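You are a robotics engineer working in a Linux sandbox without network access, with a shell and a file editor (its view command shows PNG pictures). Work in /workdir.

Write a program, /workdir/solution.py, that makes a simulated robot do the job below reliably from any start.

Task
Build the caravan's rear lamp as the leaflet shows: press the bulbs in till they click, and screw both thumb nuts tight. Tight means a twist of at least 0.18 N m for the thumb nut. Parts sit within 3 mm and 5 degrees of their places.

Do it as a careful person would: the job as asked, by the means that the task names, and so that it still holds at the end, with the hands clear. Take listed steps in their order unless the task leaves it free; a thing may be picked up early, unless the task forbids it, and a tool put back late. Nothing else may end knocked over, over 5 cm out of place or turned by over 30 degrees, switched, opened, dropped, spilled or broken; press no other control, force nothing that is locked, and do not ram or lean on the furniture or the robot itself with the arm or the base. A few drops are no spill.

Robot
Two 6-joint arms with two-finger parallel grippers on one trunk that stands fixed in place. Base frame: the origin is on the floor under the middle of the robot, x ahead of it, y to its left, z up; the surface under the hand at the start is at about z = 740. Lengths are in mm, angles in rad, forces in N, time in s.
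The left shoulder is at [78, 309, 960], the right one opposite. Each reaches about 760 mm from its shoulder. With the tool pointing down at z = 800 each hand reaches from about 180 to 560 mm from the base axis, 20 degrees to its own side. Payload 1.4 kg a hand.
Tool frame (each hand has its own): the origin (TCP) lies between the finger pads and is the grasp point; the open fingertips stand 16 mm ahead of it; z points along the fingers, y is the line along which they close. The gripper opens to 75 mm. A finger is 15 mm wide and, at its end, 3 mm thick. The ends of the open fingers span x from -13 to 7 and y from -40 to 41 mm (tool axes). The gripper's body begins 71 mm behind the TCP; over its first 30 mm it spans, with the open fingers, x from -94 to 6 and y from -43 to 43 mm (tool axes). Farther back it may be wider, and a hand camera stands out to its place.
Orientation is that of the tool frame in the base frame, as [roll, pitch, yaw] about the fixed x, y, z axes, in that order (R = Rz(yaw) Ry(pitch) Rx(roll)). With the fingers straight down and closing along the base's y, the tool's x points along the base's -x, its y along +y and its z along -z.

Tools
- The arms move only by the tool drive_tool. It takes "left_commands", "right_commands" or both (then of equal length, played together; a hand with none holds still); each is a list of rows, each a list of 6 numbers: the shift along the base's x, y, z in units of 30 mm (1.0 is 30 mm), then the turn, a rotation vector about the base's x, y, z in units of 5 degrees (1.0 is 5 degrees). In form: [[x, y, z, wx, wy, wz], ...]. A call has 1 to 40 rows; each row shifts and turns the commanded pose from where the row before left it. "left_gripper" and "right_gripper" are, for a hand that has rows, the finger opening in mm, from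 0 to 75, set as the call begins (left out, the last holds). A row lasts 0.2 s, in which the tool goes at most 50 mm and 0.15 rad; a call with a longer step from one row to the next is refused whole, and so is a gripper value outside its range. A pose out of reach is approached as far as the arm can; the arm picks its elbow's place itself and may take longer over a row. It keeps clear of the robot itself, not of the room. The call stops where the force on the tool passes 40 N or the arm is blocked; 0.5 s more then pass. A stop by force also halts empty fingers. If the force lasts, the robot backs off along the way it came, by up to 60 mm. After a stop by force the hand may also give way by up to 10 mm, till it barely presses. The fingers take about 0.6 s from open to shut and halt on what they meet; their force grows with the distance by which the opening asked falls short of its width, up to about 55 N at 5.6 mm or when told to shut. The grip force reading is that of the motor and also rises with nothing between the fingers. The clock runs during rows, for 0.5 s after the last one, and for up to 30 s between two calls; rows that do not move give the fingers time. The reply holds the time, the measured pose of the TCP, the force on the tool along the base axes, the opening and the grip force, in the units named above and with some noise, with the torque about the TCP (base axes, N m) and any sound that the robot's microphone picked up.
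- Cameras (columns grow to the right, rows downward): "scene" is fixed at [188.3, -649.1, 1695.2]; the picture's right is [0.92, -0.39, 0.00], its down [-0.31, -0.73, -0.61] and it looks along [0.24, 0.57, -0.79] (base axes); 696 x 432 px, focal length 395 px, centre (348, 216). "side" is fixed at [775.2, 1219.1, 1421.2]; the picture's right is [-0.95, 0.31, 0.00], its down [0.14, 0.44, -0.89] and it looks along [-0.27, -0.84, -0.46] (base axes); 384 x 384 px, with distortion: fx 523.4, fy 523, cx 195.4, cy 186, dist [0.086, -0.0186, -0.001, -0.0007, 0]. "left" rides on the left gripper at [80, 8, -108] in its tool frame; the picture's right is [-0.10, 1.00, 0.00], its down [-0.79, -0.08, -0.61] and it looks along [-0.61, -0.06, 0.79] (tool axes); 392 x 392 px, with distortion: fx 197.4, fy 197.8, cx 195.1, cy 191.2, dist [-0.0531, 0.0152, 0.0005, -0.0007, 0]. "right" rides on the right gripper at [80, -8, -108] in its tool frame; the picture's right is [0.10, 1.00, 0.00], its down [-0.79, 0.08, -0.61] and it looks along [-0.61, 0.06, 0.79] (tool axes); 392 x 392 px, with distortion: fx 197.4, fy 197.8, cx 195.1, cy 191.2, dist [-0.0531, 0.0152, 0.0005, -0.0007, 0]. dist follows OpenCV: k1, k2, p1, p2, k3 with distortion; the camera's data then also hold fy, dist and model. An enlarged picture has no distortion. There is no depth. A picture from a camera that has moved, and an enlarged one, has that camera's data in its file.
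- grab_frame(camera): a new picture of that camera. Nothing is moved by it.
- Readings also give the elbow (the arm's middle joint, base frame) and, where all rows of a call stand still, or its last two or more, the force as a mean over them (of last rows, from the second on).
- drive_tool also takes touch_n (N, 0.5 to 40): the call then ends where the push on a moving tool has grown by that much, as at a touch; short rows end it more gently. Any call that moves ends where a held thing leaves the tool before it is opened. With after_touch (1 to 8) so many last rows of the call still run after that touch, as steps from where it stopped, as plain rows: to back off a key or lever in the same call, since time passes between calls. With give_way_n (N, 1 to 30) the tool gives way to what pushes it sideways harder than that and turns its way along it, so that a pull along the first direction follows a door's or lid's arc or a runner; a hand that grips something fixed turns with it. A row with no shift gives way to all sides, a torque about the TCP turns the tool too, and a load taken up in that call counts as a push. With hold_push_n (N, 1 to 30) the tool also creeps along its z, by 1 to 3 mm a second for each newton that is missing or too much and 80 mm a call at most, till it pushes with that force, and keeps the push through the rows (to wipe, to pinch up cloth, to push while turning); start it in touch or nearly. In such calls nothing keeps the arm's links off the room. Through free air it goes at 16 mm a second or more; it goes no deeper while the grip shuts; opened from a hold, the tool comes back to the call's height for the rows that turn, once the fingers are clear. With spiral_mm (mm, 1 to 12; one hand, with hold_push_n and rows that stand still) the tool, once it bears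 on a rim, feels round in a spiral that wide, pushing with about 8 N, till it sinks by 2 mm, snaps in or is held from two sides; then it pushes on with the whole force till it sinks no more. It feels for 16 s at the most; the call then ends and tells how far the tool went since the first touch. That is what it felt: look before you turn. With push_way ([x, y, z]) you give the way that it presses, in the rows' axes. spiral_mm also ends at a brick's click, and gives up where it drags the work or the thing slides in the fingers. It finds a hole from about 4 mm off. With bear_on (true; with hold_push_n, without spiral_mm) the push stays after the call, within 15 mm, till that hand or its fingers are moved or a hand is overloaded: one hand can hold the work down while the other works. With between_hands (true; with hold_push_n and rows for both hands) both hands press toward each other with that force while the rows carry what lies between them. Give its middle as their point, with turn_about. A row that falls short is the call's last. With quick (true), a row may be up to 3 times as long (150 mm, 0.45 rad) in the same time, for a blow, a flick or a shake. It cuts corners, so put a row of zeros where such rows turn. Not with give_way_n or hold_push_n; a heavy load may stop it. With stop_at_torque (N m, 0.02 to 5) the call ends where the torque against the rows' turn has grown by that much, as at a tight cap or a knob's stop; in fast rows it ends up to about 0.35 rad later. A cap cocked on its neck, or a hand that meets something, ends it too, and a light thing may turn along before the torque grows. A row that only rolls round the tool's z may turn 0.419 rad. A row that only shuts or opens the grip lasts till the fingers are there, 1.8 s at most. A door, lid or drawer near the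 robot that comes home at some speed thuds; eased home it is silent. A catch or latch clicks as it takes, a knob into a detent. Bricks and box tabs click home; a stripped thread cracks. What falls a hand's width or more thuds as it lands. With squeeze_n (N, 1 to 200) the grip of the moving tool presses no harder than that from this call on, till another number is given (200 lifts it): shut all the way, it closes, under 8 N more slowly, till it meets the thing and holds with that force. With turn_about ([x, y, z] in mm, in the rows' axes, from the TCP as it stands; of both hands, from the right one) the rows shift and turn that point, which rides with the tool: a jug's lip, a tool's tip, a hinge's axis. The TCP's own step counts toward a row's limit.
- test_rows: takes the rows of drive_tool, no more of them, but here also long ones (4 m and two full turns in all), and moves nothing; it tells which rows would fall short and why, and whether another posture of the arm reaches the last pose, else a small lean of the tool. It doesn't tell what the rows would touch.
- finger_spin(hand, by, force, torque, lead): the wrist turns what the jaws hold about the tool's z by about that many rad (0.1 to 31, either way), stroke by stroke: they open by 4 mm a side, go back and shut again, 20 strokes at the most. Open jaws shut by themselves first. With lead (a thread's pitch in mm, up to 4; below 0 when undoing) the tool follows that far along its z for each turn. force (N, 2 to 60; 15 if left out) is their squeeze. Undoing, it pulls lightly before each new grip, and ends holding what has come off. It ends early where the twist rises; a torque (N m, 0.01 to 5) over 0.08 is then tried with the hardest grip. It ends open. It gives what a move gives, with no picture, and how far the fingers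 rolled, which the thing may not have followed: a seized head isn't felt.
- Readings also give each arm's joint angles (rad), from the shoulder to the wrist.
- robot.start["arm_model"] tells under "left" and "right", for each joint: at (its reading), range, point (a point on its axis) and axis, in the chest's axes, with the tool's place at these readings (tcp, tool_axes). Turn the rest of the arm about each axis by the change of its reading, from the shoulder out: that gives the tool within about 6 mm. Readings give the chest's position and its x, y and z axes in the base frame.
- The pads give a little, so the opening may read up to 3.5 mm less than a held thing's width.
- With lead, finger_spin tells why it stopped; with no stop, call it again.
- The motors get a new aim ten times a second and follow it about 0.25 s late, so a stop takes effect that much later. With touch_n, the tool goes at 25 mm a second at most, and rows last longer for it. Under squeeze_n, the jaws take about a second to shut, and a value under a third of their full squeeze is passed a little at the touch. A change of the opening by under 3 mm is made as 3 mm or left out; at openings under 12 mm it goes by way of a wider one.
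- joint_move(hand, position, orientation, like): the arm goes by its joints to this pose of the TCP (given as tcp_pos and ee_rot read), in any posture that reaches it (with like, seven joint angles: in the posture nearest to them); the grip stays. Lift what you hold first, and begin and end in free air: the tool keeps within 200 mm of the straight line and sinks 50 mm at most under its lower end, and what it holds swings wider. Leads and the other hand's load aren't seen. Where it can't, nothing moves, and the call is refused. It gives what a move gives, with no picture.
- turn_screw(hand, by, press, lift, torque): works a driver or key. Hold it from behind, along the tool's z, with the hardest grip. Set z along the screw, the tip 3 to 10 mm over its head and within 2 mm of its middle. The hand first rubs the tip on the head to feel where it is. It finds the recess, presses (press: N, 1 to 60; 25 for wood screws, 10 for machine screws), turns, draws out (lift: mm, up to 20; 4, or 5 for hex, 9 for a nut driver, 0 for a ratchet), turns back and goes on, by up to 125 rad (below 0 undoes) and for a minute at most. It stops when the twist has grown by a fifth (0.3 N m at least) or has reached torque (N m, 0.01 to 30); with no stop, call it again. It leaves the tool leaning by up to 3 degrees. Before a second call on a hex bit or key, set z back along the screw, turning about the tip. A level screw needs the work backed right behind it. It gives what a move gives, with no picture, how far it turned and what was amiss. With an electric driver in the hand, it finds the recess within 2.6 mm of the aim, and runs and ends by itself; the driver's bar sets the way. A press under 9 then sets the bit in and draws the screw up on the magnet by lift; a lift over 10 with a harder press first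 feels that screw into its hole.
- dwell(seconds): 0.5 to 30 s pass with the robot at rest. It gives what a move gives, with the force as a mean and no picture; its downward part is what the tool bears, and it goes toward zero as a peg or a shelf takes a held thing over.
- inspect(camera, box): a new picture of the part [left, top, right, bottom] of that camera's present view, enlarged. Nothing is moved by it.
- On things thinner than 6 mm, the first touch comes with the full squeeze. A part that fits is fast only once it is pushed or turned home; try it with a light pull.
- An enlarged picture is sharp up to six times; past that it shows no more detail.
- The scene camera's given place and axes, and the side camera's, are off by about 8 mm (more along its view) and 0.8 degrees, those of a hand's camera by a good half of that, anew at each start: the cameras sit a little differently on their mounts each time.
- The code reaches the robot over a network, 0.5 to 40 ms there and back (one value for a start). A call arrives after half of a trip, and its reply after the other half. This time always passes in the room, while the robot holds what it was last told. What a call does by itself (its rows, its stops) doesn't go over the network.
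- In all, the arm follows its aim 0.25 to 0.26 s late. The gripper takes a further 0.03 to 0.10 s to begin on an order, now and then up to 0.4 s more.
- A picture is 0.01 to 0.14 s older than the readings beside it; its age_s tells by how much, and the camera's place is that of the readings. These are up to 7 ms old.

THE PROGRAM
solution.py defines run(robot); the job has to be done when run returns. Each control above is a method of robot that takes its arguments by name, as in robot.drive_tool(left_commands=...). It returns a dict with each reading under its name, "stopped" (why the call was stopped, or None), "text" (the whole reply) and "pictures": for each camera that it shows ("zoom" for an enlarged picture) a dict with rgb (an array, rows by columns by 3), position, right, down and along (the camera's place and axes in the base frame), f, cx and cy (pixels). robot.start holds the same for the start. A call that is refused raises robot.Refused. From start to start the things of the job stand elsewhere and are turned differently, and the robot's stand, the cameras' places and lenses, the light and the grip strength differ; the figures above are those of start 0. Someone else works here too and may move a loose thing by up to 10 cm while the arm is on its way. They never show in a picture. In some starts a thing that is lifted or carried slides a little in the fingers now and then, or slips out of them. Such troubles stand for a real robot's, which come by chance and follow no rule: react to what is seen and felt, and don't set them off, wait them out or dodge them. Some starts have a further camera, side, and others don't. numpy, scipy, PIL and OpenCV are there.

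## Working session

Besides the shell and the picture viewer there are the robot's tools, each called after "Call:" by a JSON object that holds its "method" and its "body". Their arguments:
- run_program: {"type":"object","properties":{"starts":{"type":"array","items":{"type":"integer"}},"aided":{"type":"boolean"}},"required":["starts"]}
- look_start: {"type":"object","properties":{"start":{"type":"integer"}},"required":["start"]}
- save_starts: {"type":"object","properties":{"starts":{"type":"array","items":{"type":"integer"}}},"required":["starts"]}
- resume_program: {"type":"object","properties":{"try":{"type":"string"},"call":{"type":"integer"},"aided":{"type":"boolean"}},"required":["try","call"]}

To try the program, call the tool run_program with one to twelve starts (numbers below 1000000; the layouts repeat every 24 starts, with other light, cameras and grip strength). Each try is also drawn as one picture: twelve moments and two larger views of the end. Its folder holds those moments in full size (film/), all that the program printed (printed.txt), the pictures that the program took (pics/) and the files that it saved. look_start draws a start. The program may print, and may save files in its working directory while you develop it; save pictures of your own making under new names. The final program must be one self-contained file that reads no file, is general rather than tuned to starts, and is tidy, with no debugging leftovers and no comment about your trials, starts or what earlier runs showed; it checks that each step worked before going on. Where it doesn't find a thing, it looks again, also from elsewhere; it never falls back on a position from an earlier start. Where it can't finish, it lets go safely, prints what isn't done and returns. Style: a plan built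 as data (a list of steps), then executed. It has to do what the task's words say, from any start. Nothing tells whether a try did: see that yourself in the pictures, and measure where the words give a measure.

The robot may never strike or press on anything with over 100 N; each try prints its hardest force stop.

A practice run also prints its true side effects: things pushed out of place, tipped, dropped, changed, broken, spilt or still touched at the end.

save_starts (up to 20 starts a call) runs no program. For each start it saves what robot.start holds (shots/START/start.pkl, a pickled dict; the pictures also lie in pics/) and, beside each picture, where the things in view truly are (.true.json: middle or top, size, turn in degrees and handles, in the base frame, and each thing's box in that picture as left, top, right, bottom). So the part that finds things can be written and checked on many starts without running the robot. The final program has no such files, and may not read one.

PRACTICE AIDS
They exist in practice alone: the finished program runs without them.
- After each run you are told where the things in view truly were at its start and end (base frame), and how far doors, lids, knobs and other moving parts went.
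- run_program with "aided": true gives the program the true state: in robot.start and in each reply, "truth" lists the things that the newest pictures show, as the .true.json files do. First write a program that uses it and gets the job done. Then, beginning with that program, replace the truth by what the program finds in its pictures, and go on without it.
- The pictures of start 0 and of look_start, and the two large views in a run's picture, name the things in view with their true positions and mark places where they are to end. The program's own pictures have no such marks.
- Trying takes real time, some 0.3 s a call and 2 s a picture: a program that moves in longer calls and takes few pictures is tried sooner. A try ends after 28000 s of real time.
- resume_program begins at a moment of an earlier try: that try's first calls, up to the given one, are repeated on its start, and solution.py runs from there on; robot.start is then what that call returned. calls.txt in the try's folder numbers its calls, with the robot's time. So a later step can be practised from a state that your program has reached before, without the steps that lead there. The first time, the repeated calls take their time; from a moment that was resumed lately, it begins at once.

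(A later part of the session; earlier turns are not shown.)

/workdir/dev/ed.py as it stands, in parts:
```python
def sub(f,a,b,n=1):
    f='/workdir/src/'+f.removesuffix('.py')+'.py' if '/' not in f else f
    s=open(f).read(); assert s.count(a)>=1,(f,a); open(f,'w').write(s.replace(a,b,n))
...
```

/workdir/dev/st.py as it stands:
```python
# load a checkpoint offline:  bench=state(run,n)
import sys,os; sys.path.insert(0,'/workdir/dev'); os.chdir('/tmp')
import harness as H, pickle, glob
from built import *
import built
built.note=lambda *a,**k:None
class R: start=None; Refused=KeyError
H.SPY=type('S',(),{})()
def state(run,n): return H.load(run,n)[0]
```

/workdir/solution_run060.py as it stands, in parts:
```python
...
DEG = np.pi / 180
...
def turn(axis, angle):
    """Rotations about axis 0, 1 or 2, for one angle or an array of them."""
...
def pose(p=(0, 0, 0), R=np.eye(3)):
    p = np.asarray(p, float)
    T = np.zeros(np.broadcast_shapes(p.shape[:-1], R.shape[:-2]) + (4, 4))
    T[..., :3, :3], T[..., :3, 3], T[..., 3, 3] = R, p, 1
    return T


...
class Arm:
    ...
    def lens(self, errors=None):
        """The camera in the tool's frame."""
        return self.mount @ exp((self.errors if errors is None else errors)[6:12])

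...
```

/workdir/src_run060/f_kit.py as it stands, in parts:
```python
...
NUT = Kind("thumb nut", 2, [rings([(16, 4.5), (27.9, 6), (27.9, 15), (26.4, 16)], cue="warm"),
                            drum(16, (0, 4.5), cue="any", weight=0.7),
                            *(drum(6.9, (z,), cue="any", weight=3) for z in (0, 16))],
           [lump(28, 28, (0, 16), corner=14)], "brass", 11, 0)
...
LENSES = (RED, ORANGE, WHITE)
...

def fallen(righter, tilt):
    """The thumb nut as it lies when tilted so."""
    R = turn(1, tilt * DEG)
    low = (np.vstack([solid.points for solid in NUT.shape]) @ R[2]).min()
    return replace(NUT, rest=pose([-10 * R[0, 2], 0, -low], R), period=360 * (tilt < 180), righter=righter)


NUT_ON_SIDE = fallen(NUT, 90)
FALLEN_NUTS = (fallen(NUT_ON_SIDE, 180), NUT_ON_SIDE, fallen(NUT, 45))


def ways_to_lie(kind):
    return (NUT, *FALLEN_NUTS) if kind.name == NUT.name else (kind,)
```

```bash
cd /workdir && cat src/j_hands.py
```

```text
# ---------------------------------------------------------------- taking, setting down and fitting

NUT_OPENING = 43
TIGHT = 0.40         # N m as read: the 0.18 asked for, the joints' friction and a margin


def reach_round(arm, T):
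    """Bring the open fingers down round a part. Returns whether they got there."""
    arm.line(raised(T, 2), step=8)
    arm.settle(T)
    miss = moved(arm.tool(), FINGERTIPS) - moved(T, FINGERTIPS)
    note("reached", miss)
    return miss[2] < 4 and norm(miss) < 6


def slip_over(bench, arm, thing, take):
    """The same for fingers that barely span the part, with tries to either side."""
    for aside in (0, 1, -1, 2, -2):
        arm.poise(raised(thing.T @ take, 9), FINGERTIPS, 7)
        if not aside and not bench.look_at(arm, thing):
            break
        T = thing.T @ take
        miss = arm.land(T, FINGERTIPS, 9, 0, aside * T[:3, 1])
        note("SLIP OVER", aside, miss)
        if miss[2] < 4:
            return True
        arm.relax()
        arm.line(raised(T, 20), step=6)
    return False


def pick(bench, thing, move):
    """Take the thing. Returns False, with the thing's place corrected, if it lies too far from where it was thought."""
    arm, grip, kind, thought = move.arm, move.grip, thing.kind, thing.T
    hover = arm.above(thought @ move.take, 60)
    bench.travel(arm, hover, grip.opening)
    if not bench.look_at(arm, thing):
        raise Trouble(f"the {thing.kind.name} is not where it was")
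    if thing.kind is not kind:
        return False
    spins = thing.T @ grip.spins if kind.period != 360 else thing.T[None]
    thing.T = spins[norm(spins - thought, axis=(1, 2)).argmin()]
    change = log(inv(thought) @ thing.T)
    if norm(change[3:]) > 7 or norm(change[:3]) > 7 * DEG:
        return False
    T = thing.T @ move.take
    arm.line(arm.above(T, 30))
    snug = grip.fits and grip.opening - grip.most < 3
    if not (slip_over(bench, arm, thing, move.take) if snug else reach_round(arm, T)):
        arm.relax()
        arm.line(arm.above(T, 40), step=8)
        return False
    T = thing.T @ move.take
    arm.grip(0, squeeze_n=grip.squeeze)
    note("gripped", arm.value("opening"), arm.value("grip_force"))
    if not grip.least < arm.value("opening") < grip.most:
        raise Trouble(f"the fingers closed to {arm.value('opening')} mm on the {thing.kind.name}")
    error = log(inv(T) @ arm.tool())
    arm.load, arm.hold = thing, inv(move.take @ exp(error * [0, 1, 0, 1, 0, 1]))
    arm.grasp = replace(grip, poses=move.take[None], cost=np.zeros(1))
    arm.line(raised(T, 20), step=8)
    arm.line(arm.above(T, 60))
    if not bench.look_at_load(arm, fresh=True) and grip.fits:
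        raise Trouble(f"the {thing.kind.name} does not sit in the fingers as it should")
    return True


def withdraw(arm, opening):
    """Stop pushing, open the fingers and lift them clear."""
    arm.relax()
    T = arm.tool()
    if arm.load:
        arm.load.T, arm.load = T @ arm.hold, None
    arm.grip(opening)
    arm.line(raised(T, 22), step=6)
    arm.line(arm.above(T, 65))


def tool_for(arm, place, put):
    """The tool pose that brings the load, as it really sits, to the place; spun like the planned pose put."""
    spin = yaw_of(put @ arm.hold)
    if arm.load.kind in (FRAME, *LENSES):
        spin = np.round(spin / np.pi) * np.pi
    return place @ pose(R=turn(2, spin)) @ inv(arm.hold)


def tool_to_set_down(move):
    """The same for a place on the table; but as planned, if the load sits so that the hand would touch down first."""
    T = tool_for(move.arm, move.place, move.put)
    clear = headroom(T, hand_points(move.arm.hand, move.grip.opening)) > -3 and move.arm.slack(T) > -STRETCH
    return T if clear else move.place @ move.put


def set_down(bench, move, again=False):
    """Put the load on the table. Held up early, it is tried at another place; if there too, it merely hangs low."""
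    arm, thing = move.arm, move.arm.load
    bench.travel(arm, arm.above(tool_to_set_down(move), 45))
    bench.look_at_load(arm)
    T = tool_to_set_down(move)
    arm.line(raised(T, 8), step=8)
    miss = arm.lower(T, (0, 0, 0), 0, 1.5)
    note("set down", miss)
    if norm(miss) > 15 and not again:
        arm.relax()
        arm.line(arm.above(arm.tool(), 60), step=8)
        return set_down(bench, spare_place(arm, bench.others()), again=True)
    withdraw(arm, move.grip.opening)
    thing.T = move.place
    if move.rights:
        thing.kind = thing.kind.righter


def shove_nearer(bench, things):
    """Shove one of the things toward an arm. Returns whether there was a way to."""
    for thing, arm in itertools.product(things, bench.arms):
        for seen in (False, True):
            merit, T, shift = shove_stroke(arm, thing, bench.things)
            if merit < 0:
                break
            bench.travel(arm, arm.above(T, 35 if seen else 70), 75)
            if seen:
                note("shove", thing.T[:3, 3], merit, arm.joints(T), shift[:3, 3])
                arm.line(raised(T, 12), step=8)
                arm.settle(raised(T, 2))
                arm.line(shift @ T, step=4)
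                note("shoved", (arm.tool() - shift @ T)[:3, 3])
                arm.line(between(shift @ T, T, 0.15), step=4)
                arm.line(arm.above(arm.tool(), 70))
                thing.T = pose(shift[:3, 3] * (1 - 7 / SHOVE)) @ thing.T
            if not bench.look_at(arm, thing):
                raise Trouble(f"the {thing.kind.name} is not where it was")
        else:
            return True
    return False


def fetch(bench, things, goal, lift):
    """Get one of the things into a grip that can fit it at the goal, by way of other places on the table if need be."""
    for _ in range(14):
        plans = itertools.chain(((thing, next_move(bench.arms, thing, goal, bench.things, lift)) for thing in things),
                                ((thing, first_hold(bench.arms, thing, bench.things)) for thing in things))
        thing, move = next((plan for plan in plans if plan[1]), (None, None))
        if move is None:
            if shove_nearer(bench, things):
                continue
            break
        things = [thing]
        note("move", thing.kind.name, thing.T[:3, 3], move.merit, move.arm.hand, move.place is goal, move.grip.opening,
             np.degrees(np.arccos(-(thing.T @ move.take)[2, 2])), move.place is not None and np.degrees(np.arccos(-(move.place @ move.put)[2, 2])))
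        if pick(bench, thing, move):
            if move.place is goal:
                return move
            set_down(bench, spare_place(move.arm, bench.others()) if move.place is None else move)
    raise Trouble("no part is found that can be taken to its place")


def get_past(bench, move, step, rim):
    """Bring the load down past an edge this high over its seat; where it catches, lift it and try a little aside."""
    arm, lamp, y = move.arm, bench.lamp.T, step.seat[1, 3]
    low = max(rim - 13, step.short)
    for across, along in ((0, 0), (0, 1.2), (0, -1.2), (1, 0), (-1, 0), (0, 2.4), (0, -2.4)):
        bench.look_at_load(arm)
        foot = arm.hold[:3, 3]
        arm.poise(raised(tool_for(arm, lamp @ step.seat, move.put), rim), foot, 7)
        seen = bench.sight_lamp(arm, ((y - 70, y + 70), (-185, 185)))
        lamp = bench.lamp.T if seen is None else seen
        T = tool_for(arm, lamp @ step.seat, move.put)
        miss = arm.land(raised(T, low), foot, rim - low, 3.0, across * T[:3, 1] + along * np.cross(UP, T[:3, 1]))
        if miss[2] < 4 and rim == step.rims[-1] and low > step.short:
            miss = arm.lower(raised(T, step.short), foot, 0, 3.0)
        note("INSERT", int((across, along) != (0, 0)), miss, rim, arm.value("force"), (arm.commanded() - arm.motors()) * 1e3)
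        if miss[2] < 2.5 and norm(miss[:2]) < 5:
            return True
        arm.relax()
        arm.line(raised(T, min(step.lift, rim + 12)), step=6)
    return False


def insert(bench, move, step):
    """Put the load into its seat on the lamp."""
    arm = move.arm
    T = tool_for(arm, bench.lamp.T @ step.seat, move.put)
    bench.travel(arm, arm.above(T, step.lift + 18))
    arm.line(raised(T, step.lift), step=8)
    if not all(get_past(bench, move, step, rim) for rim in step.rims):
        arm.line(raised(T, step.lift), step=6)
        raise Trouble(f"the {arm.load.kind.name} does not go into its seat")


def press_home(arm, T, foot):
    """Press harder and harder, as far as the joints allow, till a click is heard."""
    for force in range(6, 37, 3):
        q = arm.bearing(T, force, foot)
        if abs(q - arm.joints(T)).max() > 0.2 or arm.drive([q] * 2, may_stop=True) or arm.clicked:
            break
    note("pushed", force, moved(arm.tool(), foot) - moved(T, foot), arm.value("force"), arm.reply.get("heard"))


def press_from_above(bench, bulb):
    """Take a bulb that stands in its socket with upright fingers and press it home."""
    options = [(arm, *rate(arm, UPRIGHT, bulb.T, bench.others(bulb), 25)) for arm in bench.arms]
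    arm, merit, tools = max(options, key=lambda option: option[1].max())
    T = bulb.T @ tools[merit.argmax()]
    bench.travel(arm, arm.above(T, 45), UPRIGHT.opening)
    arm.line(arm.above(T, 25))
    if reach_round(arm, T):
        arm.grip(0, squeeze_n=UPRIGHT.squeeze)
        press_home(arm, arm.tool(), moved(inv(T), bulb.T[:3, 3]))
    withdraw(arm, min(arm.value("opening") + 10, UPRIGHT.opening))


def strokes(bench, nut):
    """The arm and the tool poses, clockwise round the stud, of the longest stroke that there is room for."""
    spins, best = pose(R=turn(2, np.arange(0, -720, -4) * DEG)), (0, None, None)
    for arm, lean in itertools.product(bench.arms, range(10, 31, 4)):
        tools = nut.T @ spins @ middle(0, 14) @ pose(R=leaning(0, lean * DEG)) @ pose([2, 0, -9])
        free = (arm.slack(raised(tools, 6)) > 0.06) & (abs(arm.joints(tools)[:, 5]) < 1.7)
        free[free] = clearance(tools[free], hand_points(arm.hand, NUT_OPENING), bench.others(nut)) > 5
        for able, run in itertools.groupby(range(len(free)), free.__getitem__):
            run = list(run)
            if able and len(run) - lean / 2 + 5 > best[0]:
                best = len(run) - lean / 2 + 5, arm, tools[run]
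    if best[0] < 3:
        raise Trouble("no hand has room to turn the thumb nut")
    note("strokes", best[1].hand, len(best[2]) * 4, np.degrees(np.arccos(-best[2][0, 2, 2])))
    return best[1:]


def twist(arm, tools, force=0.0, **options):
    """Lead the tool through these poses. Returns whether it was stopped."""
    q = arm.joints(tools)
    push = [arm.bearing(T, force, FINGERTIPS) for T in tools[1:]]
    return arm.drive(push + LAG * np.tanh(np.diff(q, axis=0) / 0.002), **options)


def screw_down(bench, nut):
    """Turn the nut stroke by stroke, in small steps wherever it resists, till the twist read is enough.

    Returns the arm that did it."""
    arm, tools = strokes(bench, nut)
    at, last, torques = len(tools) // 2, len(tools) - 1, [0.0]
    bench.travel(arm, arm.above(tools[at], 45), NUT_OPENING)
    arm.line(arm.above(tools[at], 22))
    if not reach_round(arm, tools[at]):
        raise Trouble("the fingers do not get round the thumb nut")
    for _ in range(10 * 90 // last + 2):
        twist(arm, tools[np.linspace(at, 0, at // 4 + 2).astype(int)], quick=True)
        arm.grip(0, squeeze_n=45)
        if abs(arm.value("opening") - 27) > 3:
            raise Trouble(f"the fingers closed to {arm.value('opening')} mm on the thumb nut")
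        at, checking = 0, 0
        while at < last:
            if checking or max(torques[-2:]) > 0.2:
                twist(arm, tools[at:at + 2])
                at, checking = at + 1, max(checking - 1, 0)
            elif twist(arm, tools[np.linspace(at, last, (last - at) // 2 + 2).astype(int)], 1.5, stop_at_torque=0.22, may_stop=True):
                at, checking = max(at, norm((tools - arm.tool())[:, :3, :3], axis=(1, 2)).argmin()), 2
            else:
                at = last
            torques.append(arm.value("ft_torque")[2])
            if not checking and min(torques[-2:]) > 0.8 * TIGHT and np.mean(torques[-2:]) > TIGHT:
                note("TIGHT", torques[-10:])
                withdraw(arm, NUT_OPENING)
                return arm
        note("stroke", len(torques), torques[-3:], arm.value("force"), arm.value("opening"), (arm.tool() - tools[at])[:3, 3], arm.reply.get("heard"))
        arm.relax()
        arm.grip(NUT_OPENING)
    raise Trouble("the thumb nut turns without getting tight")
```

```bash
cd /workdir && cat src/d_arm.py; cat dev/mk.py dev/harness.py dev/topple.py dev/final.py dev/build.py tools/lg
```

```text
# ---------------------------------------------------------------- the arms

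STICK = np.array([5, 15, -15, 12, 8, 8]) * 1e-3     # lag at which a joint breaks free (rad)
LAG = np.array([4, 12.5, 9, 6, 6.5, 6.5]) * 1e-3    # and by which it trails once it moves
STIFF = np.array([80, 80, 80, 15, 10, 10]) * 1e3    # N mm for each rad that a joint is held from its command
SHOULDER = np.eye(6)[1]
ENCODER = np.array([0.7, 0.6, 0.6, 1.2, 1.2, 0.8]) * 1e-3


def camera_of(picture):
    u, _, vt = np.linalg.svd(np.array([picture["right"], picture["down"], picture["along"]], float).T)
    return pose(picture["position"], u @ vt)


def reading_of(reply, hand):
    roll, pitch, yaw = reply[hand + "_ee_rot"]
    return pose(reply[hand + "_tcp_pos"], turn(2, yaw) @ turn(1, pitch) @ turn(0, roll))


def weight_torque(q):
    """Roughly what the arm's own weight puts on shoulder, elbow and pitch (N m)."""
    q = np.moveaxis(np.asarray(q), -1, 0)
    pitch = 1.7 * np.sin(q[1] + q[2] + q[3])
    elbow = pitch + 5.1 * np.sin(q[1] + q[2] - CRANK)
    return np.stack([elbow + 8.5 * np.sin(q[1]), elbow, pitch], -1)


class Arm:
    """One arm. Poses are true ones; Calibration finds its errors: zeros, camera, sag, play and footing."""

    DOUBT = np.r_[np.array([1.5, 1, 1.2, 3, 2.5, 5]) * DEG, [0.45 * DEG] * 3, 4, 4, 7,
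                  np.array([0.02, 0.04, 0.1, 0.04, 0.5, 0.8, 0.1]) * DEG, 3, 3, 2]
    USUAL = np.r_[np.zeros(12), np.array([0.05, 0.02, 0.33, 0.09]) * DEG, np.zeros(6)]

    def __init__(self, robot, hand, errors):
        self.robot, self.hand, self.errors = robot, hand, errors
        self.reply = robot.start
        self.command = reading_of(self.reply, hand)
        self.mount = inv(self.command) @ camera_of(robot.start["pictures"][hand])
        self.frame = View(robot.start["pictures"][hand])
        self.play, self.rested, self.bias = 0.0, None, np.zeros(6)
        self.clicked = False
        self.load, self.grasp, self.hold = None, None, None      # the thing held, its grip, its pose in the tool's frame

    def value(self, name):
        return self.reply[f"{self.hand}_{name}"]

    def motors(self):
        return inverse(self.hand, reading_of(self.reply, self.hand))

    def offsets(self, q, errors=None):
        e = self.errors if errors is None else errors
        sag = weight_torque(q) * e[12:15]
        return e[:6] + np.concatenate([np.full_like(sag[..., :1], -e[15] * self.play), sag, 0 * sag[..., :2]], -1)

    def tool(self, q=None, errors=None):
        q = self.motors() if q is None else q
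        return self.footing(errors) @ forward(self.hand, q + self.offsets(q, errors))

    def footing(self, errors=None):
        hub = pose(waist(self.hand))
        return hub @ exp((self.errors if errors is None else errors)[16:22]) @ inv(hub)

    def lens(self, errors=None):
        """The camera in the tool's frame."""
        return self.mount @ exp((self.errors if errors is None else errors)[6:12])

    def joints(self, T):
        """Motor angles that bring the tool to T."""
        q = inverse(self.hand, inv(self.footing()) @ T)
        return q - self.offsets(q - self.offsets(q))

    def slack(self, T):
        """How far the joints stay from their ends at T (rad); below zero it is out of reach."""
        q = self.joints(T)
        return np.minimum(q - LOW, HIGH - q).min(-1)

    def take(self, reply):
        before = self.motors()[0]
        self.reply = reply
        self.clicked |= any(sound in str(reply.get("heard")) for sound in ("snap", "click"))
        self.play = np.clip(self.play + (self.motors()[0] - before) / 0.003, -1, 1)
        if reply["stopped"]:
            self.command = reading_of(reply, self.hand)
        if self.load and (self.value("opening") < self.grasp.least or "left the tool" in str(reply["stopped"])):
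            lost, self.load = self.load, None
            raise Trouble(f"the {lost.kind.name} has slipped out of the fingers")
        return reply

    def drive(self, angles, grip=None, may_stop=False, **options):
        """Lead the command through these motor angles, one set a row. Returns whether it was stopped."""
        path = [self.command]
        for T in forward(self.hand, np.clip(np.array(angles) + self.bias, LOW - [0, 0, STRETCH, 0, 0, 0], HIGH)):
            A, way = path[-1], log(inv(path[-1]) @ T)
            n = int(max(norm(way[:3]) / 0.14, norm(way[3:]) / 48)) + 1
            path += [between(A, T, i / n) for i in range(1, n)] + [T]
        for first in range(1, len(path), 40):
            rows = []
            for T in path[first:first + 40]:
                twist = log(pose(R=T[:3, :3] @ self.command[:3, :3].T))[:3]
                rows.append([*((T[:3, 3] - self.command[:3, 3]) / 30).tolist(), *(twist / (5 * DEG)).tolist()])
                self.command = T
            call = {self.hand + "_commands": rows, **options}
            if grip is not None:
                call[self.hand + "_gripper"] = float(np.clip(grip, 0, 75))
            if self.take(self.robot.drive_tool(**call))["stopped"]:
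                if not may_stop:
                    raise Trouble(self.reply["stopped"])
                return True
        return False

    def commanded(self):
        return inverse(self.hand, self.command) - self.bias

    def sweep(self, waypoints, step=40.0, **options):
        """Go through these motor angles, evenly in the joints."""
        path, a = [], self.commanded()
        for b in waypoints:
            fine = forward(self.hand, np.linspace(a, b, 21))
            pace = max(np.max(abs(log(inv(A) @ B)) / ([0.085] * 3 + [step * 0.7] * 3)) for A, B in zip(fine, fine[1:]))
            path += list(np.linspace(a, b, int(20 * pace) + 2)[1:])
            a = b
        return self.drive(path, **options)

    def straight(self, q, T, step):
        """Commands for a straight way from the motor angles q to T, each joint ahead by what it trails."""
        A, B = forward(self.hand, q), forward(self.hand, self.joints(T))
        way = log(inv(A) @ B)
        n = int(max(norm(way[:3]) / 0.1, norm(way[3:]) / step)) + 1
        q = inverse(self.hand, np.array([between(A, B, i / n) for i in range(n + 1)]))
        return q[1:] + LAG * np.tanh(np.diff(q, axis=0) * n / 0.005)

    def line(self, T, step=15.0, **options):
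        return self.drive(self.straight(self.motors(), T, step), **options)

    def shake(self, q, which=np.ones(6), gain=0.0):
        """Swing these joints' commands about q ever less, so that they come to rest near it in spite of sticking.

        A nearly straight elbow, whose torque would be read as a large force, stays as it is; its neighbours make up for it."""
        if q[2] < LOW[2]:
            which, q = which * [1, 1, 0, 1, 1, 1], q + (q - self.motors())[2] * np.array([0, 0.5, 0, 0.5, 0, 0])
        swing = np.array([1.5 * (1 - i / 8) * (-1) ** i for i in range(9)])
        self.drive(q + swing[:, None] * STICK * which)
        self.bias = np.clip(self.bias + gain * which * np.clip(q - self.motors(), -0.008, 0.008), -0.012, 0.012)

    def settle(self, T):
        """In free air, bring the tool to rest close to T."""
        for _ in range(4):
            self.shake(self.joints(T), gain=0.25)
            note("settle", (self.tool() - T)[:3, 3], self.motors()[2], (self.joints(T) - self.motors()) * 1e3)
            if norm((self.tool() - T)[:3, 3] * [1, 1, 0.6]) < 1.3:
                break

    def levers(self, q, point):
        """How a point of the tool moves with each joint."""
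        return slopes(lambda a: moved(self.tool(a), point), q)

    def poise(self, T, point, height):
        """Come to rest this high over T, on the arc along which the shoulder alone would take the tool there."""
        q = self.joints(T)
        q += SHOULDER * height / self.levers(q, point)[2, 1]
        self.line(raised(self.tool(q), 2))
        self.shake(q, gain=0.25)

    def aim(self, target, point, within=0.45, tries=8):
        """Trim the wrist till the shoulder alone, going down, would bring a point of the tool to the target."""
        for attempt in range(tries):
            q, way = self.motors(), target - moved(self.tool(), point)
            levers = self.levers(q, point)
            change = np.r_[0, 0, 0, np.linalg.solve(levers[:, [1, 3, 4]], way)[1:], 0]
            misses = abs(change) * norm(levers - np.outer(levers[:, 1], levers[2] / levers[2, 1]), axis=0)
            which = misses > 0.6 * within
            height = -way[2] + levers[2] @ change
            note("aim", attempt, misses[3:5], -way[2])
            if height < 2.5:
                self.drive([q + SHOULDER * ((5 - height) / levers[2, 1] - LAG * (1 + attempt / 3))] * 2)
            elif norm(misses) < within:
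                break
            else:
                self.shake(q + change * which, which, 0.25)

    def above(self, T, height):
        """T raised, and drawn in toward the arm as far as reach demands."""
        inward = (waist(self.hand) - T[:3, 3]) * [1, 1, 0]
        options = pose(np.outer(np.arange(0, 100, 4), inward / norm(inward)) + height * UP) @ T
        return options[np.minimum(self.slack(options), 0.08).argmax()]

    def grip(self, opening, **options):
        return self.drive([self.commanded()] * 2, opening, **options)

    def rest(self):
        """Let the arm come to a stand, unless it has just done so."""
        if self.rested is not self.reply:
            self.drive([self.commanded()])
            self.rested = self.reply

    def bearing(self, T, force, point):
        """The command with which the tool, held up at T, bears straight down on a point of it with this force."""
        q = self.joints(T)
        return q - force * self.levers(q, point)[2] / STIFF

    def lower(self, T, point, first, force):
        """Bring the tool down to T, the first millimetres by the shoulder alone, and bear on it there.

        Returns how far the point of the tool stays from its place."""
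        q = self.motors()
        dropped = q - SHOULDER * first / self.levers(q, point)[2, 1]
        start = np.linspace(q, dropped, 3) + SHOULDER * LAG
        way = self.straight(dropped, T, 4)
        push = self.bearing(T, force, point) - self.joints(T)
        self.drive([*start, *way, *(way[-1] + np.linspace(0.5, 1, 2)[:, None] * push)])
        return moved(self.tool(), point) - moved(T, point)

    def land(self, T, point, rim, force, aside):
        """From the poised pose, go down to T past an edge rim above it, aiming this far aside of the true way."""
        target = moved(T, point) + rim * UP + aside
        self.aim(target, point)
        return self.lower(T, point, (moved(self.tool(), point) - target)[2] + 2, force)

    def relax(self):
        """Command the pose that the tool has, so that it no longer pushes."""
        self.take(self.robot.joint_move(hand=self.hand, position=self.value("tcp_pos"), orientation=self.value("ee_rot"),
                                        like=self.value("joint angles")))
        self.command = reading_of(self.reply, self.hand)

    def camera(self):
        return self.tool() @ self.lens()

    def picture(self, box=None, finest=np.inf):
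        box = [0, 0, *self.frame.size] if box is None else box
        reply = self.robot.inspect(camera=self.hand, box=[int(v) for v in box])
        return View(reply["pictures"]["zoom"], finest)

    def close_up(self, X, margin=15):
        """An enlarged picture round the points X, given in the camera's frame."""
        X = np.c_[X[:, :2], np.maximum(X[:, 2], 20)]
        p, size = self.frame.pixels(X), self.frame.size
        pad = margin * self.frame.f / X[:, 2].min()
        low, high = np.clip(p.min(0) - pad, 0, size), np.clip(p.max(0) + pad, 0, size)
        side = int(np.clip((high - low).max(), 66, size.min()))
        corner = np.clip((low + high - side) // 2, 0, size - side)
        return self.picture([*corner, *(corner + side)], 3 * X[:, 2].mean())

    def screens(self):
        """The gripper as it stands before its own camera."""
        return placed(gripper(self.value("opening")), inv(self.lens()))


class Calibration:
    """A Kalman filter over the lamp's place and both arms' errors, fed by pictures of the lamp."""

    def __init__(self, robot):
        n = len(Arm.DOUBT)
        self.state = np.r_[0, 0, 0, Arm.USUAL, Arm.USUAL]
        self.cover = np.diag(np.r_[100, 100, 0.3, Arm.DOUBT, Arm.DOUBT] ** 2)
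        self.slices = {hand: slice(3 + i * n, 3 + (i + 1) * n) for i, hand in enumerate(SIDE)}
        self.arms = {hand: Arm(robot, hand, self.state[part]) for hand, part in self.slices.items()}

    def lamp(self):
        return on_table(*self.state[:3])

    def expect(self, arm, state, q):
        errors = state[self.slices[arm.hand]]
        return inv(arm.tool(q, errors) @ arm.lens(errors)) @ on_table(*state[:3])

    def linear(self, arm, state):
        """The lamp as expected in the arm's camera, its slopes by the state, and the readings' scatter."""
        q = arm.motors()
        T = self.expect(arm, state, q)
        H = slopes(lambda s: log(inv(T) @ self.expect(arm, s, q)), state)
        G = slopes(lambda a: log(inv(T) @ self.expect(arm, state, a)), q) * ENCODER
        return T, H, G @ G.T + spread(0.02, 0.02, 0.1, 0.1)

    def learn(self, arm, seen, info):
        """Take in the lamp's pose as seen by the arm's camera."""
        state = self.state.copy()
        for _ in range(3):
            T, H, scatter = self.linear(arm, state)
            gain = self.cover @ H.T @ inv(H @ self.cover @ H.T + scatter + inv(info + 1e-6 * np.eye(6)))
            state = self.state + gain @ (log(inv(T) @ seen) + H @ (state - self.state))
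        self.state[:] = state
        self.cover = self.cover - gain @ H @ self.cover


# usage: mk.py -> whole run ;  mk.py RUN:N[:first[:last]] ... -> resume from checkpoints (chosen by the start number in the cwd)
import sys,subprocess
subprocess.run(['python','/workdir/dev/build.py']); a=sys.argv[1:]
s="import sys,os; sys.path.insert(0,'/workdir/dev')\nimport harness as H\nimport built\nfrom built import *\ndef run(robot):\n    spy=H.begin(robot)\n"
if a:
    s+=f"    a=[x.split(':') for x in {a} if x.split(':')[0].split('_')[1]==os.getcwd().split('_')[-1]][0]\n    bench,k=H.load(a[0],int(a[1])); k=int(a[2]) if len(a)>2 else k; last=int(a[3]) if len(a)>3 else 99\n    print('undone',len(work(bench,PLAN[k:last]))); clear_hands(bench)\n"
else: s+="    built.run(spy)\n"
open('/workdir/solution.py','w').write(s)
import sys,os,pickle,time,numpy as np,cv2
sys.path.insert(0,'/workdir/dev'); cv2.setNumThreads(1)
import built as B
from PIL import Image
np.set_printoptions(precision=1,suppress=True,linewidth=200)
class Spy:
    def __init__(s,robot): s.r=robot; s.start=robot.start; s.Refused=robot.Refused; s.n=0; s.t=0; s.f=open('calls.log','w')
    def __getattr__(s,name):
        fn=getattr(s.r,name)
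        def call(**k):
            r=fn(**k); s.n+=1; s.t=r.get('time_s',s.t)
            if name!='inspect':
                s.f.write(f"#{s.n} {name} { {a:(len(b) if 'commands' in a else b) for a,b in k.items()} }\n"+'\n'.join(l for l in r['text'].split('\n') if not l.startswith(('left_','right_','chest','time_s')))+'\n'); s.f.flush()
                if r.get('stopped'): note('STOPPED',r['stopped'])
                if r.get('heard'): note('HEARD',r['heard'])
            return r
        return call
SPY=None; LOG=open('log.txt','w')
def note(*a,show=None,keep=None,shots=None,raw=None):
    if raw:
        for v in getattr(raw[0],'views',raw[:1]): v.cues={}
        os.makedirs('o',exist_ok=True); pickle.dump((a[1],raw),open(f'o/{SPY.n:04d}_{a[0]}.pkl','wb'))
    if shots and a[1]:
        for s in shots:
            for v in s.views: v.cues={}
        pickle.dump(shots,open(f'shots_{SPY.n}.pkl','wb'))
    if a[0]=='CHECK': return save(a[1],a[2])
    if keep:
        arm,thing,bench=keep; C=B.inv(arm.camera())@thing.T; v=arm.close_up(B.moved(C,B.outside(thing.kind)),15)
        os.makedirs('o',exist_ok=True); pickle.dump(dict(v=v,C=C,kind=thing.kind.name,screens=bench.screens(arm,thing)),open(f'o/{SPY.n:04d}_left.pkl','wb'))
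    fmt=lambda x: f'{x:.2f}' if isinstance(x,(float,np.floating)) else str(x)
    LOG.write(f'#{SPY.n} {SPY.t:.0f}s '+' '.join(map(fmt,a))+'\n'); LOG.flush()
    if show:
        views,shape,T,screens=show; v=views[0]; k=330/v.rgb.shape[1]; im=cv2.resize(v.rgb,None,fx=k,fy=k,interpolation=cv2.INTER_CUBIC)
        for s,X,n in v.edges(shape,T,list(screens),3/k):
            for p in v.pixels(X): im[int(p[1]*k),int(p[0]*k)]=(0,255,0)
        os.makedirs('o',exist_ok=True); Image.fromarray(im).save(f'o/{SPY.n:04d}_{a[0]}.png')
B.note=note
def named():
    d={k:v for k,v in vars(B).items() if isinstance(v,B.Kind)}; d['STAND']=B.STAND; d['STAND.kind']=B.STAND.kind; d['spy']=SPY; d.update({f'{k.name}{i}':g for k,gs in B.GRIPS.items() if not k.righter for i,g in enumerate(gs)}); d['UNSEEN']=B.UNSEEN; d.update({f'fallen{i}':k for i,k in enumerate(B.FALLEN_NUTS)}); return d
def save(bench,tag):
    ids={id(v):k for k,v in named().items()}
    class P(pickle.Pickler):
        def persistent_id(s,o): return ids.get(id(o))
    for a in bench.arms: a.frame.cues={}; a.reply={k:v for k,v in a.reply.items() if k!='pictures'}
    P(open(f'state_{SPY.n}.pkl','wb')).dump((bench,tag)); note('CHECKPOINT',tag if isinstance(tag,(str,int,float)) else tag[0])
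def load(run,n):
    d=named()
    class U(pickle.Unpickler):
        def persistent_load(s,k): return d[k]
    bench,tag=U(open(f'/workdir/runs/{run}/state_{n}.pkl','rb')).load(); SPY.n=n; c=bench.calibration
    for h,a in c.arms.items(): a.errors=c.state[c.slices[h]]; a.clicked=False; a.grasp=getattr(a,'grasp',None)
    return bench,tag
def begin(robot):
    global SPY; SPY=Spy(robot); return SPY
from built import *
from harness import note
def topple(bench,thing,target):
    for _ in range(6):
        others=bench.others(thing); here=ratings(bench.arms,target,thing.T,others); best=Move(BAD,None,None,None)
        for place in free_places(target,others,40):
            best=max(best,best_move(here,ratings(bench.arms,target,place,others),place),key=lambda m:m.merit)
        note('TOPPLE',thing.kind.name,best.merit)
        if best.merit<-1:
            m=next(m for m in (best_move(here,ratings(bench.arms,target,p,others),p) for p in free_places(thing.kind,others,80)) if m.merit>1)
            if pick(bench,thing,m): set_down(bench,m)
        elif pick(bench,thing,best):
            set_down(bench,best); thing.kind=target; bench.look_at(best.arm,thing); return
def right(bench,thing):
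    for _ in range(8):
        if not thing.kind.righter: return
        m=next_move(bench.arms,thing,None,bench.things,25) or first_hold(bench.arms,thing,bench.things); note('RIGHT',thing.kind.name,m.merit,m.rights)
        if pick(bench,thing,m): set_down(bench,m if m.place is not None else spare_place(m.arm,bench.others())); bench.look_at(m.arm,thing)
def attempt(f,*a):
    try: f(*a)
    except Trouble as t: note('TROUBLE',t); clear_hands(a[0]); a[0].survey()
def loose(bench,kind): return min([t for t in bench.things if t.kind.name==kind.name and not t.fitted],key=lambda t:norm(t.T[:2,3]-[400,0]))
# builds the self-contained program: dev/final.py [out]
import ast,glob,sys,re,collections
src=''.join(open(f).read() for f in sorted(glob.glob('/workdir/src/[a-z]_*.py')))
drop=set()
for n in ast.walk(ast.parse(src)):
    if isinstance(n,ast.Expr) and isinstance(n.value,ast.Call) and getattr(n.value.func,'id','')=='note': drop|=set(range(n.lineno,n.end_lineno+1))
out=''.join(l for i,l in enumerate(src.splitlines(True),1) if i not in drop).rstrip()+'\n'
tree=ast.parse(out)
names=collections.Counter(n.id for n in ast.walk(tree) if isinstance(n,ast.Name) and isinstance(n.ctx,ast.Load))
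attrs=collections.Counter(n.attr for n in ast.walk(tree) if isinstance(n,ast.Attribute) and isinstance(n.ctx,ast.Load))
for n in ast.walk(tree):
    if isinstance(n,(ast.FunctionDef,ast.ClassDef)) and not names[n.name]+attrs[n.name] and n.name not in('run','__init__'): print('unused def',n.name)
    if isinstance(n,ast.FunctionDef):
        ld={m.id for m in ast.walk(n) if isinstance(m,ast.Name) and isinstance(m.ctx,ast.Load)}
        st={m.id for m in ast.walk(n) if isinstance(m,ast.Name) and isinstance(m.ctx,ast.Store)}|{a.arg for a in n.args.args}
        if st-ld-{'_','self'}: print('unused in',n.name,st-ld-{'_','self'})
    if isinstance(n,ast.Name) and isinstance(n.ctx,ast.Store) and not names[n.id]+attrs[n.id] and n.id!='_': print('never read',n.id)
    if isinstance(n,ast.Attribute) and isinstance(n.ctx,ast.Store) and not attrs[n.attr]: print('attr never read',n.attr)
print(len(out.splitlines()),'lines; long:',[i for i,l in enumerate(out.splitlines(),1) if len(l)>140], 'note left:',len(re.findall(r'\bnote\b',out)))
open(sys.argv[1] if sys.argv[1:] else '/workdir/solution.py','w').write(out)
import glob
open('/workdir/dev/built.py','w').write(''.join(open(f).read() for f in sorted(glob.glob('/workdir/src/[a-z]_*.py'))))
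#!/bin/bash
# compact log: lg RUN [pattern]
grep -E "${2:-TROUBLE|STOPPED|HEARD [^s]|INSERT [1-9]|pushed|TIGHT|survey|strokes}" /workdir/runs/$1/log.txt | cut -c1-${3:-170}
```

```bash
cd /workdir && cat runs/060_start108/printed.txt | tail -20; ls runs/060_start108; ls runs/060_start108/pics | tail -130 | tr '\n' ' '; grep -n "" runs/060_start108/calls.txt | sed -n '600,760p' | cut -c1-110 | awk 'NR%3==0'
```

```text
orange lens over bulb 1: the orange lens has slipped out of the fingers
orange lens over bulb 1: the orange lens does not go into its seat
orange lens over bulb 1: the orange lens does not go into its seat
orange lens over bulb 1: the orange lens does not go into its seat
orange lens over bulb 1: the orange lens does not go into its seat
orange lens over bulb 1: the fingers closed to 61.8 mm on the orange lens
Not done: orange lens over bulb 1; red lens over bulb 2; white lens over bulb 3; red lens over bulb 4; frame over the lenses; thumb nut 1 on its stud; thumb nut 1 tight; thumb nut 2 on its stud; thumb nut 2 tight; lamp looked over
calls.txt
film
film.png
pics
printed.txt
solution.py
732_zoom.json 732_zoom.png 733_zoom.json 733_zoom.png 736_zoom.json 736_zoom.png 737_zoom.json 737_zoom.png 740_zoom.json 740_zoom.png 741_zoom.json 741_zoom.png 744_zoom.json 744_zoom.png 753_zoom.json 753_zoom.png 756_zoom.json 756_zoom.png 760_zoom.json 760_zoom.png 761_zoom.json 761_zoom.png 773_zoom.json 773_zoom.png 777_zoom.json 777_zoom.png 778_zoom.json 778_zoom.png 791_zoom.json 791_zoom.png 795_zoom.json 795_zoom.png 796_zoom.json 796_zoom.png 808_zoom.json 808_zoom.png 812_zoom.json 812_zoom.png 813_zoom.json 813_zoom.png 826_zoom.json 826_zoom.png 830_zoom.json 830_zoom.png 831_zoom.json 831_zoom.png 843_zoom.json 843_zoom.png 847_zoom.json 847_zoom.png 848_zoom.json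 848_zoom.png 861_zoom.json 861_zoom.png 865_zoom.json 865_zoom.png 866_zoom.json 866_zoom.png 882_zoom.json 882_zoom.png 892_zoom.json 892_zoom.png 893_zoom.json 893_zoom.png 896_zoom.json 896_zoom.png 897_zoom.json 897_zoom.png 900_zoom.json 900_zoom.png 901_zoom.json 901_zoom.png 904_zoom.json 904_zoom.png 905_zoom.json 905_zoom.png 909_zoom.json 909_zoom.png 910_zoom.json 910_zoom.png 913_zoom.json 913_zoom.png 914_zoom.json 914_zoom.png 918_zoom.json 918_zoom.png 919_zoom.json 919_zoom.png 922_zoom.json 922_zoom.png 923_zoom.json 923_zoom.png 926_zoom.json 926_zoom.png 927_zoom.json 927_zoom.png 930_zoom.json 930_zoom.png 931_zoom.json 931_zoom.png 934_zoom.json 934_zoom.png 935_zoom.json 935_zoom.png 938_zoom.json 938_zoom.png 939_zoom.json 939_zoom.png 942_zoom.json 942_zoom.png 945_zoom.json 945_zoom.png 956_zoom.json 956_zoom.png 967_zoom.json 967_zoom.png 970_zoom.json 970_zoom.png 974_zoom.json 974_zoom.png 975_zoom.json 975_zoom.png 982_zoom.json 982_zoom.png 986_zoom.json 986_zoom.png 987_zoom.json 987_zoom.png 999_zoom.json 999_zoom.png 602:602 938.1 s joint_move
605:605 941.7 s drive_tool
608:608 945.7 s inspect
611:611 950.7 s drive_tool
614:614 957.7 s drive_tool
617:617 962.1 s drive_tool
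620:620 966.9 s inspect
623:623 971.9 s joint_move
626:626 975.5 s drive_tool
629:629 988.9 s drive_tool
632:632 991.8 s drive_tool
635:635 998.5 s drive_tool
638:638 1000.8 s inspect
641:641 1014.2 s drive_tool
644:644 1015.0 s inspect
647:647 1017.6 s inspect
650:650 1021.5 s drive_tool
653:653 1023.3 s drive_tool
656:656 1024.1 s inspect
659:659 1027.7 s inspect
662:662 1030.2 s drive_tool
665:665 1031.5 s drive_tool
668:668 1037.1 s inspect
671:671 1039.8 s drive_tool
674:674 1042.9 s drive_tool
677:677 1043.7 s inspect
680:680 1046.3 s inspect
683:683 1049.8 s drive_tool
686:686 1051.7 s drive_tool
689:689 1052.5 s inspect
692:692 1067.0 s inspect
695:695 1072.6 s drive_tool
698:698 1078.0 s drive_tool
701:701 1083.6 s drive_tool
704:704 1086.4 s drive_tool
707:707 1089.5 s inspect
710:710 1094.5 s drive_tool
713:713 1101.5 s drive_tool
716:716 1108.6 s drive_tool
719:719 1112.6 s drive_tool
722:722 1116.7 s drive_tool
725:725 1117.5 s inspect
728:728 1124.8 s drive_tool
731:731 1131.8 s drive_tool
734:734 1138.7 s drive_tool
737:737 1140.6 s inspect
740:740 1145.1 s drive_tool
743:743 1147.7 s drive_tool
746:746 1154.8 s drive_tool
749:749 1161.8 s drive_tool
752:752 1167.1 s joint_move
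755:755 1169.7 s drive_tool
758:758 1172.8 s inspect
```

```bash
cd /workdir && cp -r src src_bak7; P=runs/060_start108/pics; ls $P | grep png | sort -n | awk -F_ '$1>590 && $1<760' | tr '\n' ' '; python tools/mont.py /tmp/m.png 4 0.5 $P/744_zoom.png $P/753_zoom.png $P/756_zoom.png $P/956_zoom.png $P/967_zoom.png $P/970_zoom.png $P/942_zoom.png $P/945_zoom.png; cat $P/744_zoom.json; cat tools/mont.py
```

```text
592_zoom.png 600_zoom.png 602_zoom.png 612_zoom.png 615_zoom.png 624_zoom.png 627_zoom.png 632_zoom.png 633_zoom.png 640_zoom.png 658_zoom.png 669_zoom.png 671_zoom.png 681_zoom.png 689_zoom.png 695_zoom.png 696_zoom.png 699_zoom.png 700_zoom.png 703_zoom.png 704_zoom.png 707_zoom.png 708_zoom.png 711_zoom.png 712_zoom.png 715_zoom.png 716_zoom.png 720_zoom.png 721_zoom.png 724_zoom.png 725_zoom.png 728_zoom.png 729_zoom.png 732_zoom.png 733_zoom.png 736_zoom.png 737_zoom.png 740_zoom.png 741_zoom.png 744_zoom.png 753_zoom.png 756_zoom.png {"position": [340.4, 21.6, 947.3], "right": [0.9936, 0.1099, 0.0263], "down": [0.0633, -0.7334, 0.6769], "along": [0.0937, -0.6709, -0.7356], "f": 616.0, "cx": 216.9, "cy": 357.6, "age_s": 0.044}import sys,numpy as np
from PIL import Image, ImageDraw
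out=sys.argv[1]; cols=int(sys.argv[2]); sc=float(sys.argv[3]); fs=sys.argv[4:]
ims=[Image.open(f).convert('RGB') for f in fs]
ims=[i.resize((int(i.width*sc),int(i.height*sc)),Image.LANCZOS) for i in ims]
w=max(i.width for i in ims); h=max(i.height for i in ims)
rows=(len(ims)+cols-1)//cols
M=Image.new('RGB',(w*cols,h*rows))
for k,i in enumerate(ims):
    ImageDraw.Draw(i).text((2,2),fs[k].split('/')[-1],fill=(255,255,0))
    M.paste(i,(w*(k%cols),h*(k//cols)))
M.save(out)
```

View /tmp/m.png

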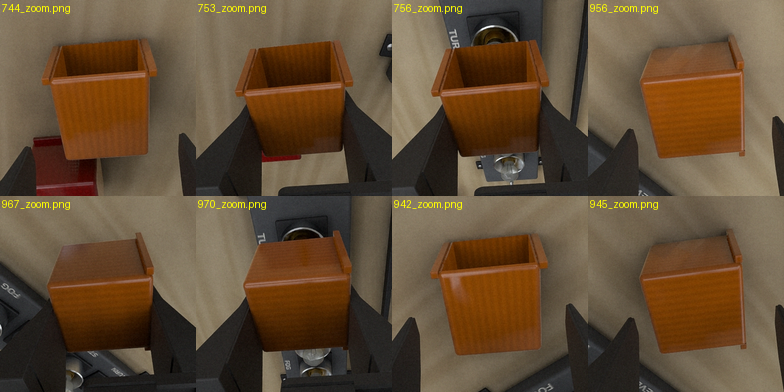

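```bash
cd /workdir && for d in runs/0[3-6]*_start*; do [ -f $d/printed.txt ] && grep -h "slipped" $d/printed.txt | sed "s|.*: the ||; s| has slipped.*||; s|^|$(basename $d) |"; done | awk '{r=$1; $1=""; c[$0]++; l[$0]=l[$0]" "r} END{for(k in c) print c[k],k,":",l[k]}' | sed 's/_start/:/g'; ls runs/*/o/*_look.pkl | wc -l; cat dev/t33.py; nproc
```

```text
3  orange lens :  053:42 055:44 060:108
5  thumb nut :  057:76 058:83 058:83 060:124 060:124
2  white lens :  042:29 057:76
8  frame :  038:6 042:49 042:54 042:56 057:73 057:79 060:110 060:124
1  reflector :  057:76
1  bulb :  042:29
1623
exec(open('/workdir/dev/st.py').read())
built.note=lambda *a,**k: print(a[0],[(i,float(s)) for i,s in a[1]],end=' ')
want=sys.argv[1]
for f in sorted(sum([glob.glob(f'/workdir/runs/{r}*/o/*_look.pkl') for r in sys.argv[2:]],[])):
    name,(shot,g,T)=pickle.load(open(f,'rb'))
    if want not in name: continue
    if np.ndim(g): t=Thing(WAYS[name][0],shot.camera@T)
    else: t=Thing(WAYS[name][g],T)
    print(f.split('/')[3],f[-13:-9],end=' '); r=measure(shot,t,[]); print('->',r and WAYS[name].index(r[0]))
2
```

```bash
cd /workdir && P=runs/060_start108/pics; python tools/mont.py /tmp/m.png 4 0.6 $P/669_zoom.png $P/671_zoom.png $P/681_zoom.png $P/689_zoom.png $P/695_zoom.png $P/696_zoom.png $P/699_zoom.png $P/700_zoom.png; sed -n '575,600p' runs/060_start108/calls.txt | tr '\n' ';'; ls runs/059_start96 runs/058_start80 | head -80 | tr '\n' ' '
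```

```text
575 899.3 s inspect;576 907.5 s drive_tool;577 908.9 s drive_tool;578 908.9 s inspect;579 910.9 s drive_tool;580 913.2 s drive_tool;581 914.0 s drive_tool;582 914.0 s inspect;583 914.0 s inspect;584 916.2 s drive_tool;585 917.0 s joint_move;586 918.3 s drive_tool;587 919.6 s drive_tool;588 921.0 s drive_tool;589 921.8 s drive_tool;590 921.9 s inspect;591 925.3 s drive_tool;592 926.3 s drive_tool;593 927.6 s drive_tool;594 929.9 s drive_tool;595 931.5 s drive_tool;596 932.6 s drive_tool;597 933.5 s drive_tool;598 934.5 s drive_tool;599 935.4 s drive_tool;600 936.4 s drive_tool;runs/058_start80: calls.log calls.txt film film.png log.txt o pics printed.txt solution.py state_1009.pkl state_1041.pkl state_1118.pkl state_1127.pkl state_118.pkl state_167.pkl state_196.pkl state_225.pkl state_274.pkl state_301.pkl state_485.pkl state_519.pkl state_535.pkl state_587.pkl state_605.pkl state_636.pkl state_651.pkl state_678.pkl state_693.pkl state_726.pkl state_760.pkl state_788.pkl state_826.pkl state_905.pkl state_933.pkl  runs/059_start96: calls.log calls.txt film film.png log.txt o pics printed.txt solution.py state_1048.pkl state_1121.pkl state_1127.pkl state_116.pkl state_165.pkl state_201.pkl state_249.pkl state_275.pkl state_306.pkl state_342.pkl state_358.pkl state_392.pkl state_410.pkl state_462.pkl state_479.pkl state_553.pkl state_588.pkl state_606.pkl state_641.pkl state_673.pkl state_709.pkl state_761.pkl state_892.pkl state_921.pkl state_995.pkl 
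```

View /tmp/m.png

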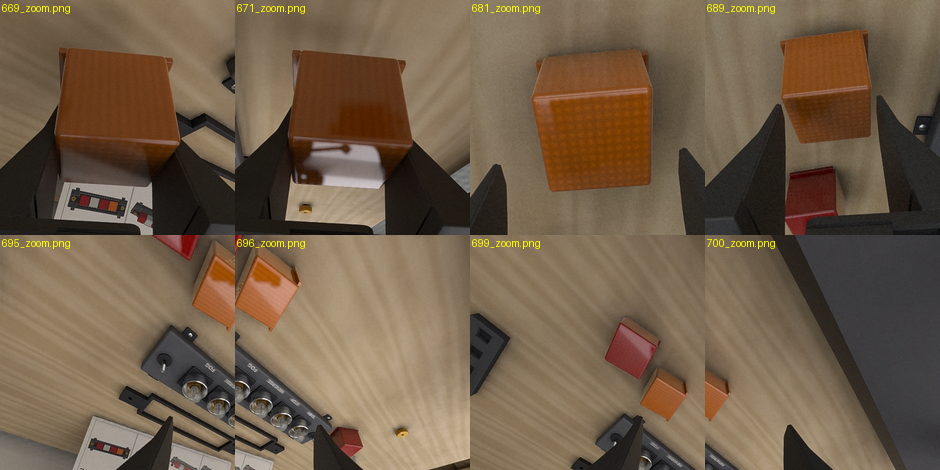

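```bash
cd /workdir && cat dev/ed.py dev/st.py && cat > /tmp/e1.py <<'EOF'
from ed import *
sub('src/f_kit.py','''def fallen(righter, tilt):
    """The thumb nut as it lies when tilted so."""
    R = turn(1, tilt * DEG)
    low = (np.vstack([solid.points for solid in NUT.shape]) @ R[2]).min()
    return replace(NUT, rest=pose([-10 * R[0, 2], 0, -low], R), period=360 * (tilt < 180), righter=righter)


NUT_ON_SIDE = fallen(NUT, 90)
FALLEN_NUTS = (fallen(NUT_ON_SIDE, 180), NUT_ON_SIDE, fallen(NUT, 45))


def ways_to_lie(kind):
    return (NUT, *FALLEN_NUTS) if kind.name == NUT.name else (kind,)
''','''def fallen(righter, axis, tilt):
    """A part as it lies when tilted so about its x or y."""
    R = turn(axis, tilt * DEG)
    low = min((solid.points @ R[2]).min() - solid.rounding for solid in righter.shape)
    rest = pose([*(-R[:2] @ righter.lumps[0][0]), -low], R)
    return replace(righter, rest=rest, period=180 * (righter.name != NUT.name) if tilt == 180 else 360, righter=righter)


def falls(kind, axis, on_side, *more):
    """The ways in which a part may have fallen: upside down, on its side, and more."""
    side = fallen(kind, axis, on_side)
    return [fallen(side, axis, 180), side, fallen(kind, *more)]


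FALLEN = {NUT.name: falls(NUT, 1, 90, 1, 45), **{lens.name: falls(lens, 0, 94.4, 1, 90) for lens in LENSES}}


def ways_to_lie(kind):
    return ways_to_lie(kind.righter) if kind.righter else [kind, *FALLEN.get(kind.name, ())]


def is_lens(kind):
    return ways_to_lie(kind)[0] in LENSES
''')
EOF
PYTHONPATH=dev python /tmp/e1.py
```

```text
def sub(f,a,b,n=1):
    f='/workdir/src/'+f.removesuffix('.py')+'.py' if '/' not in f else f
    s=open(f).read(); assert s.count(a)>=1,(f,a); open(f,'w').write(s.replace(a,b,n))
def cut(f,a,b,new):
    f='/workdir/src/'+f.removesuffix('.py')+'.py'; s=open(f).read(); i=s.index(a); j=s.index(b,i) if b else len(s); open(f,'w').write(s[:i]+new+s[j:])
# load a checkpoint offline:  bench=state(run,n)
import sys,os; sys.path.insert(0,'/workdir/dev'); os.chdir('/tmp')
import harness as H, pickle, glob
from built import *
import built
built.note=lambda *a,**k:None
class R: start=None; Refused=KeyError
H.SPY=type('S',(),{})()
def state(run,n): return H.load(run,n)[0]
```

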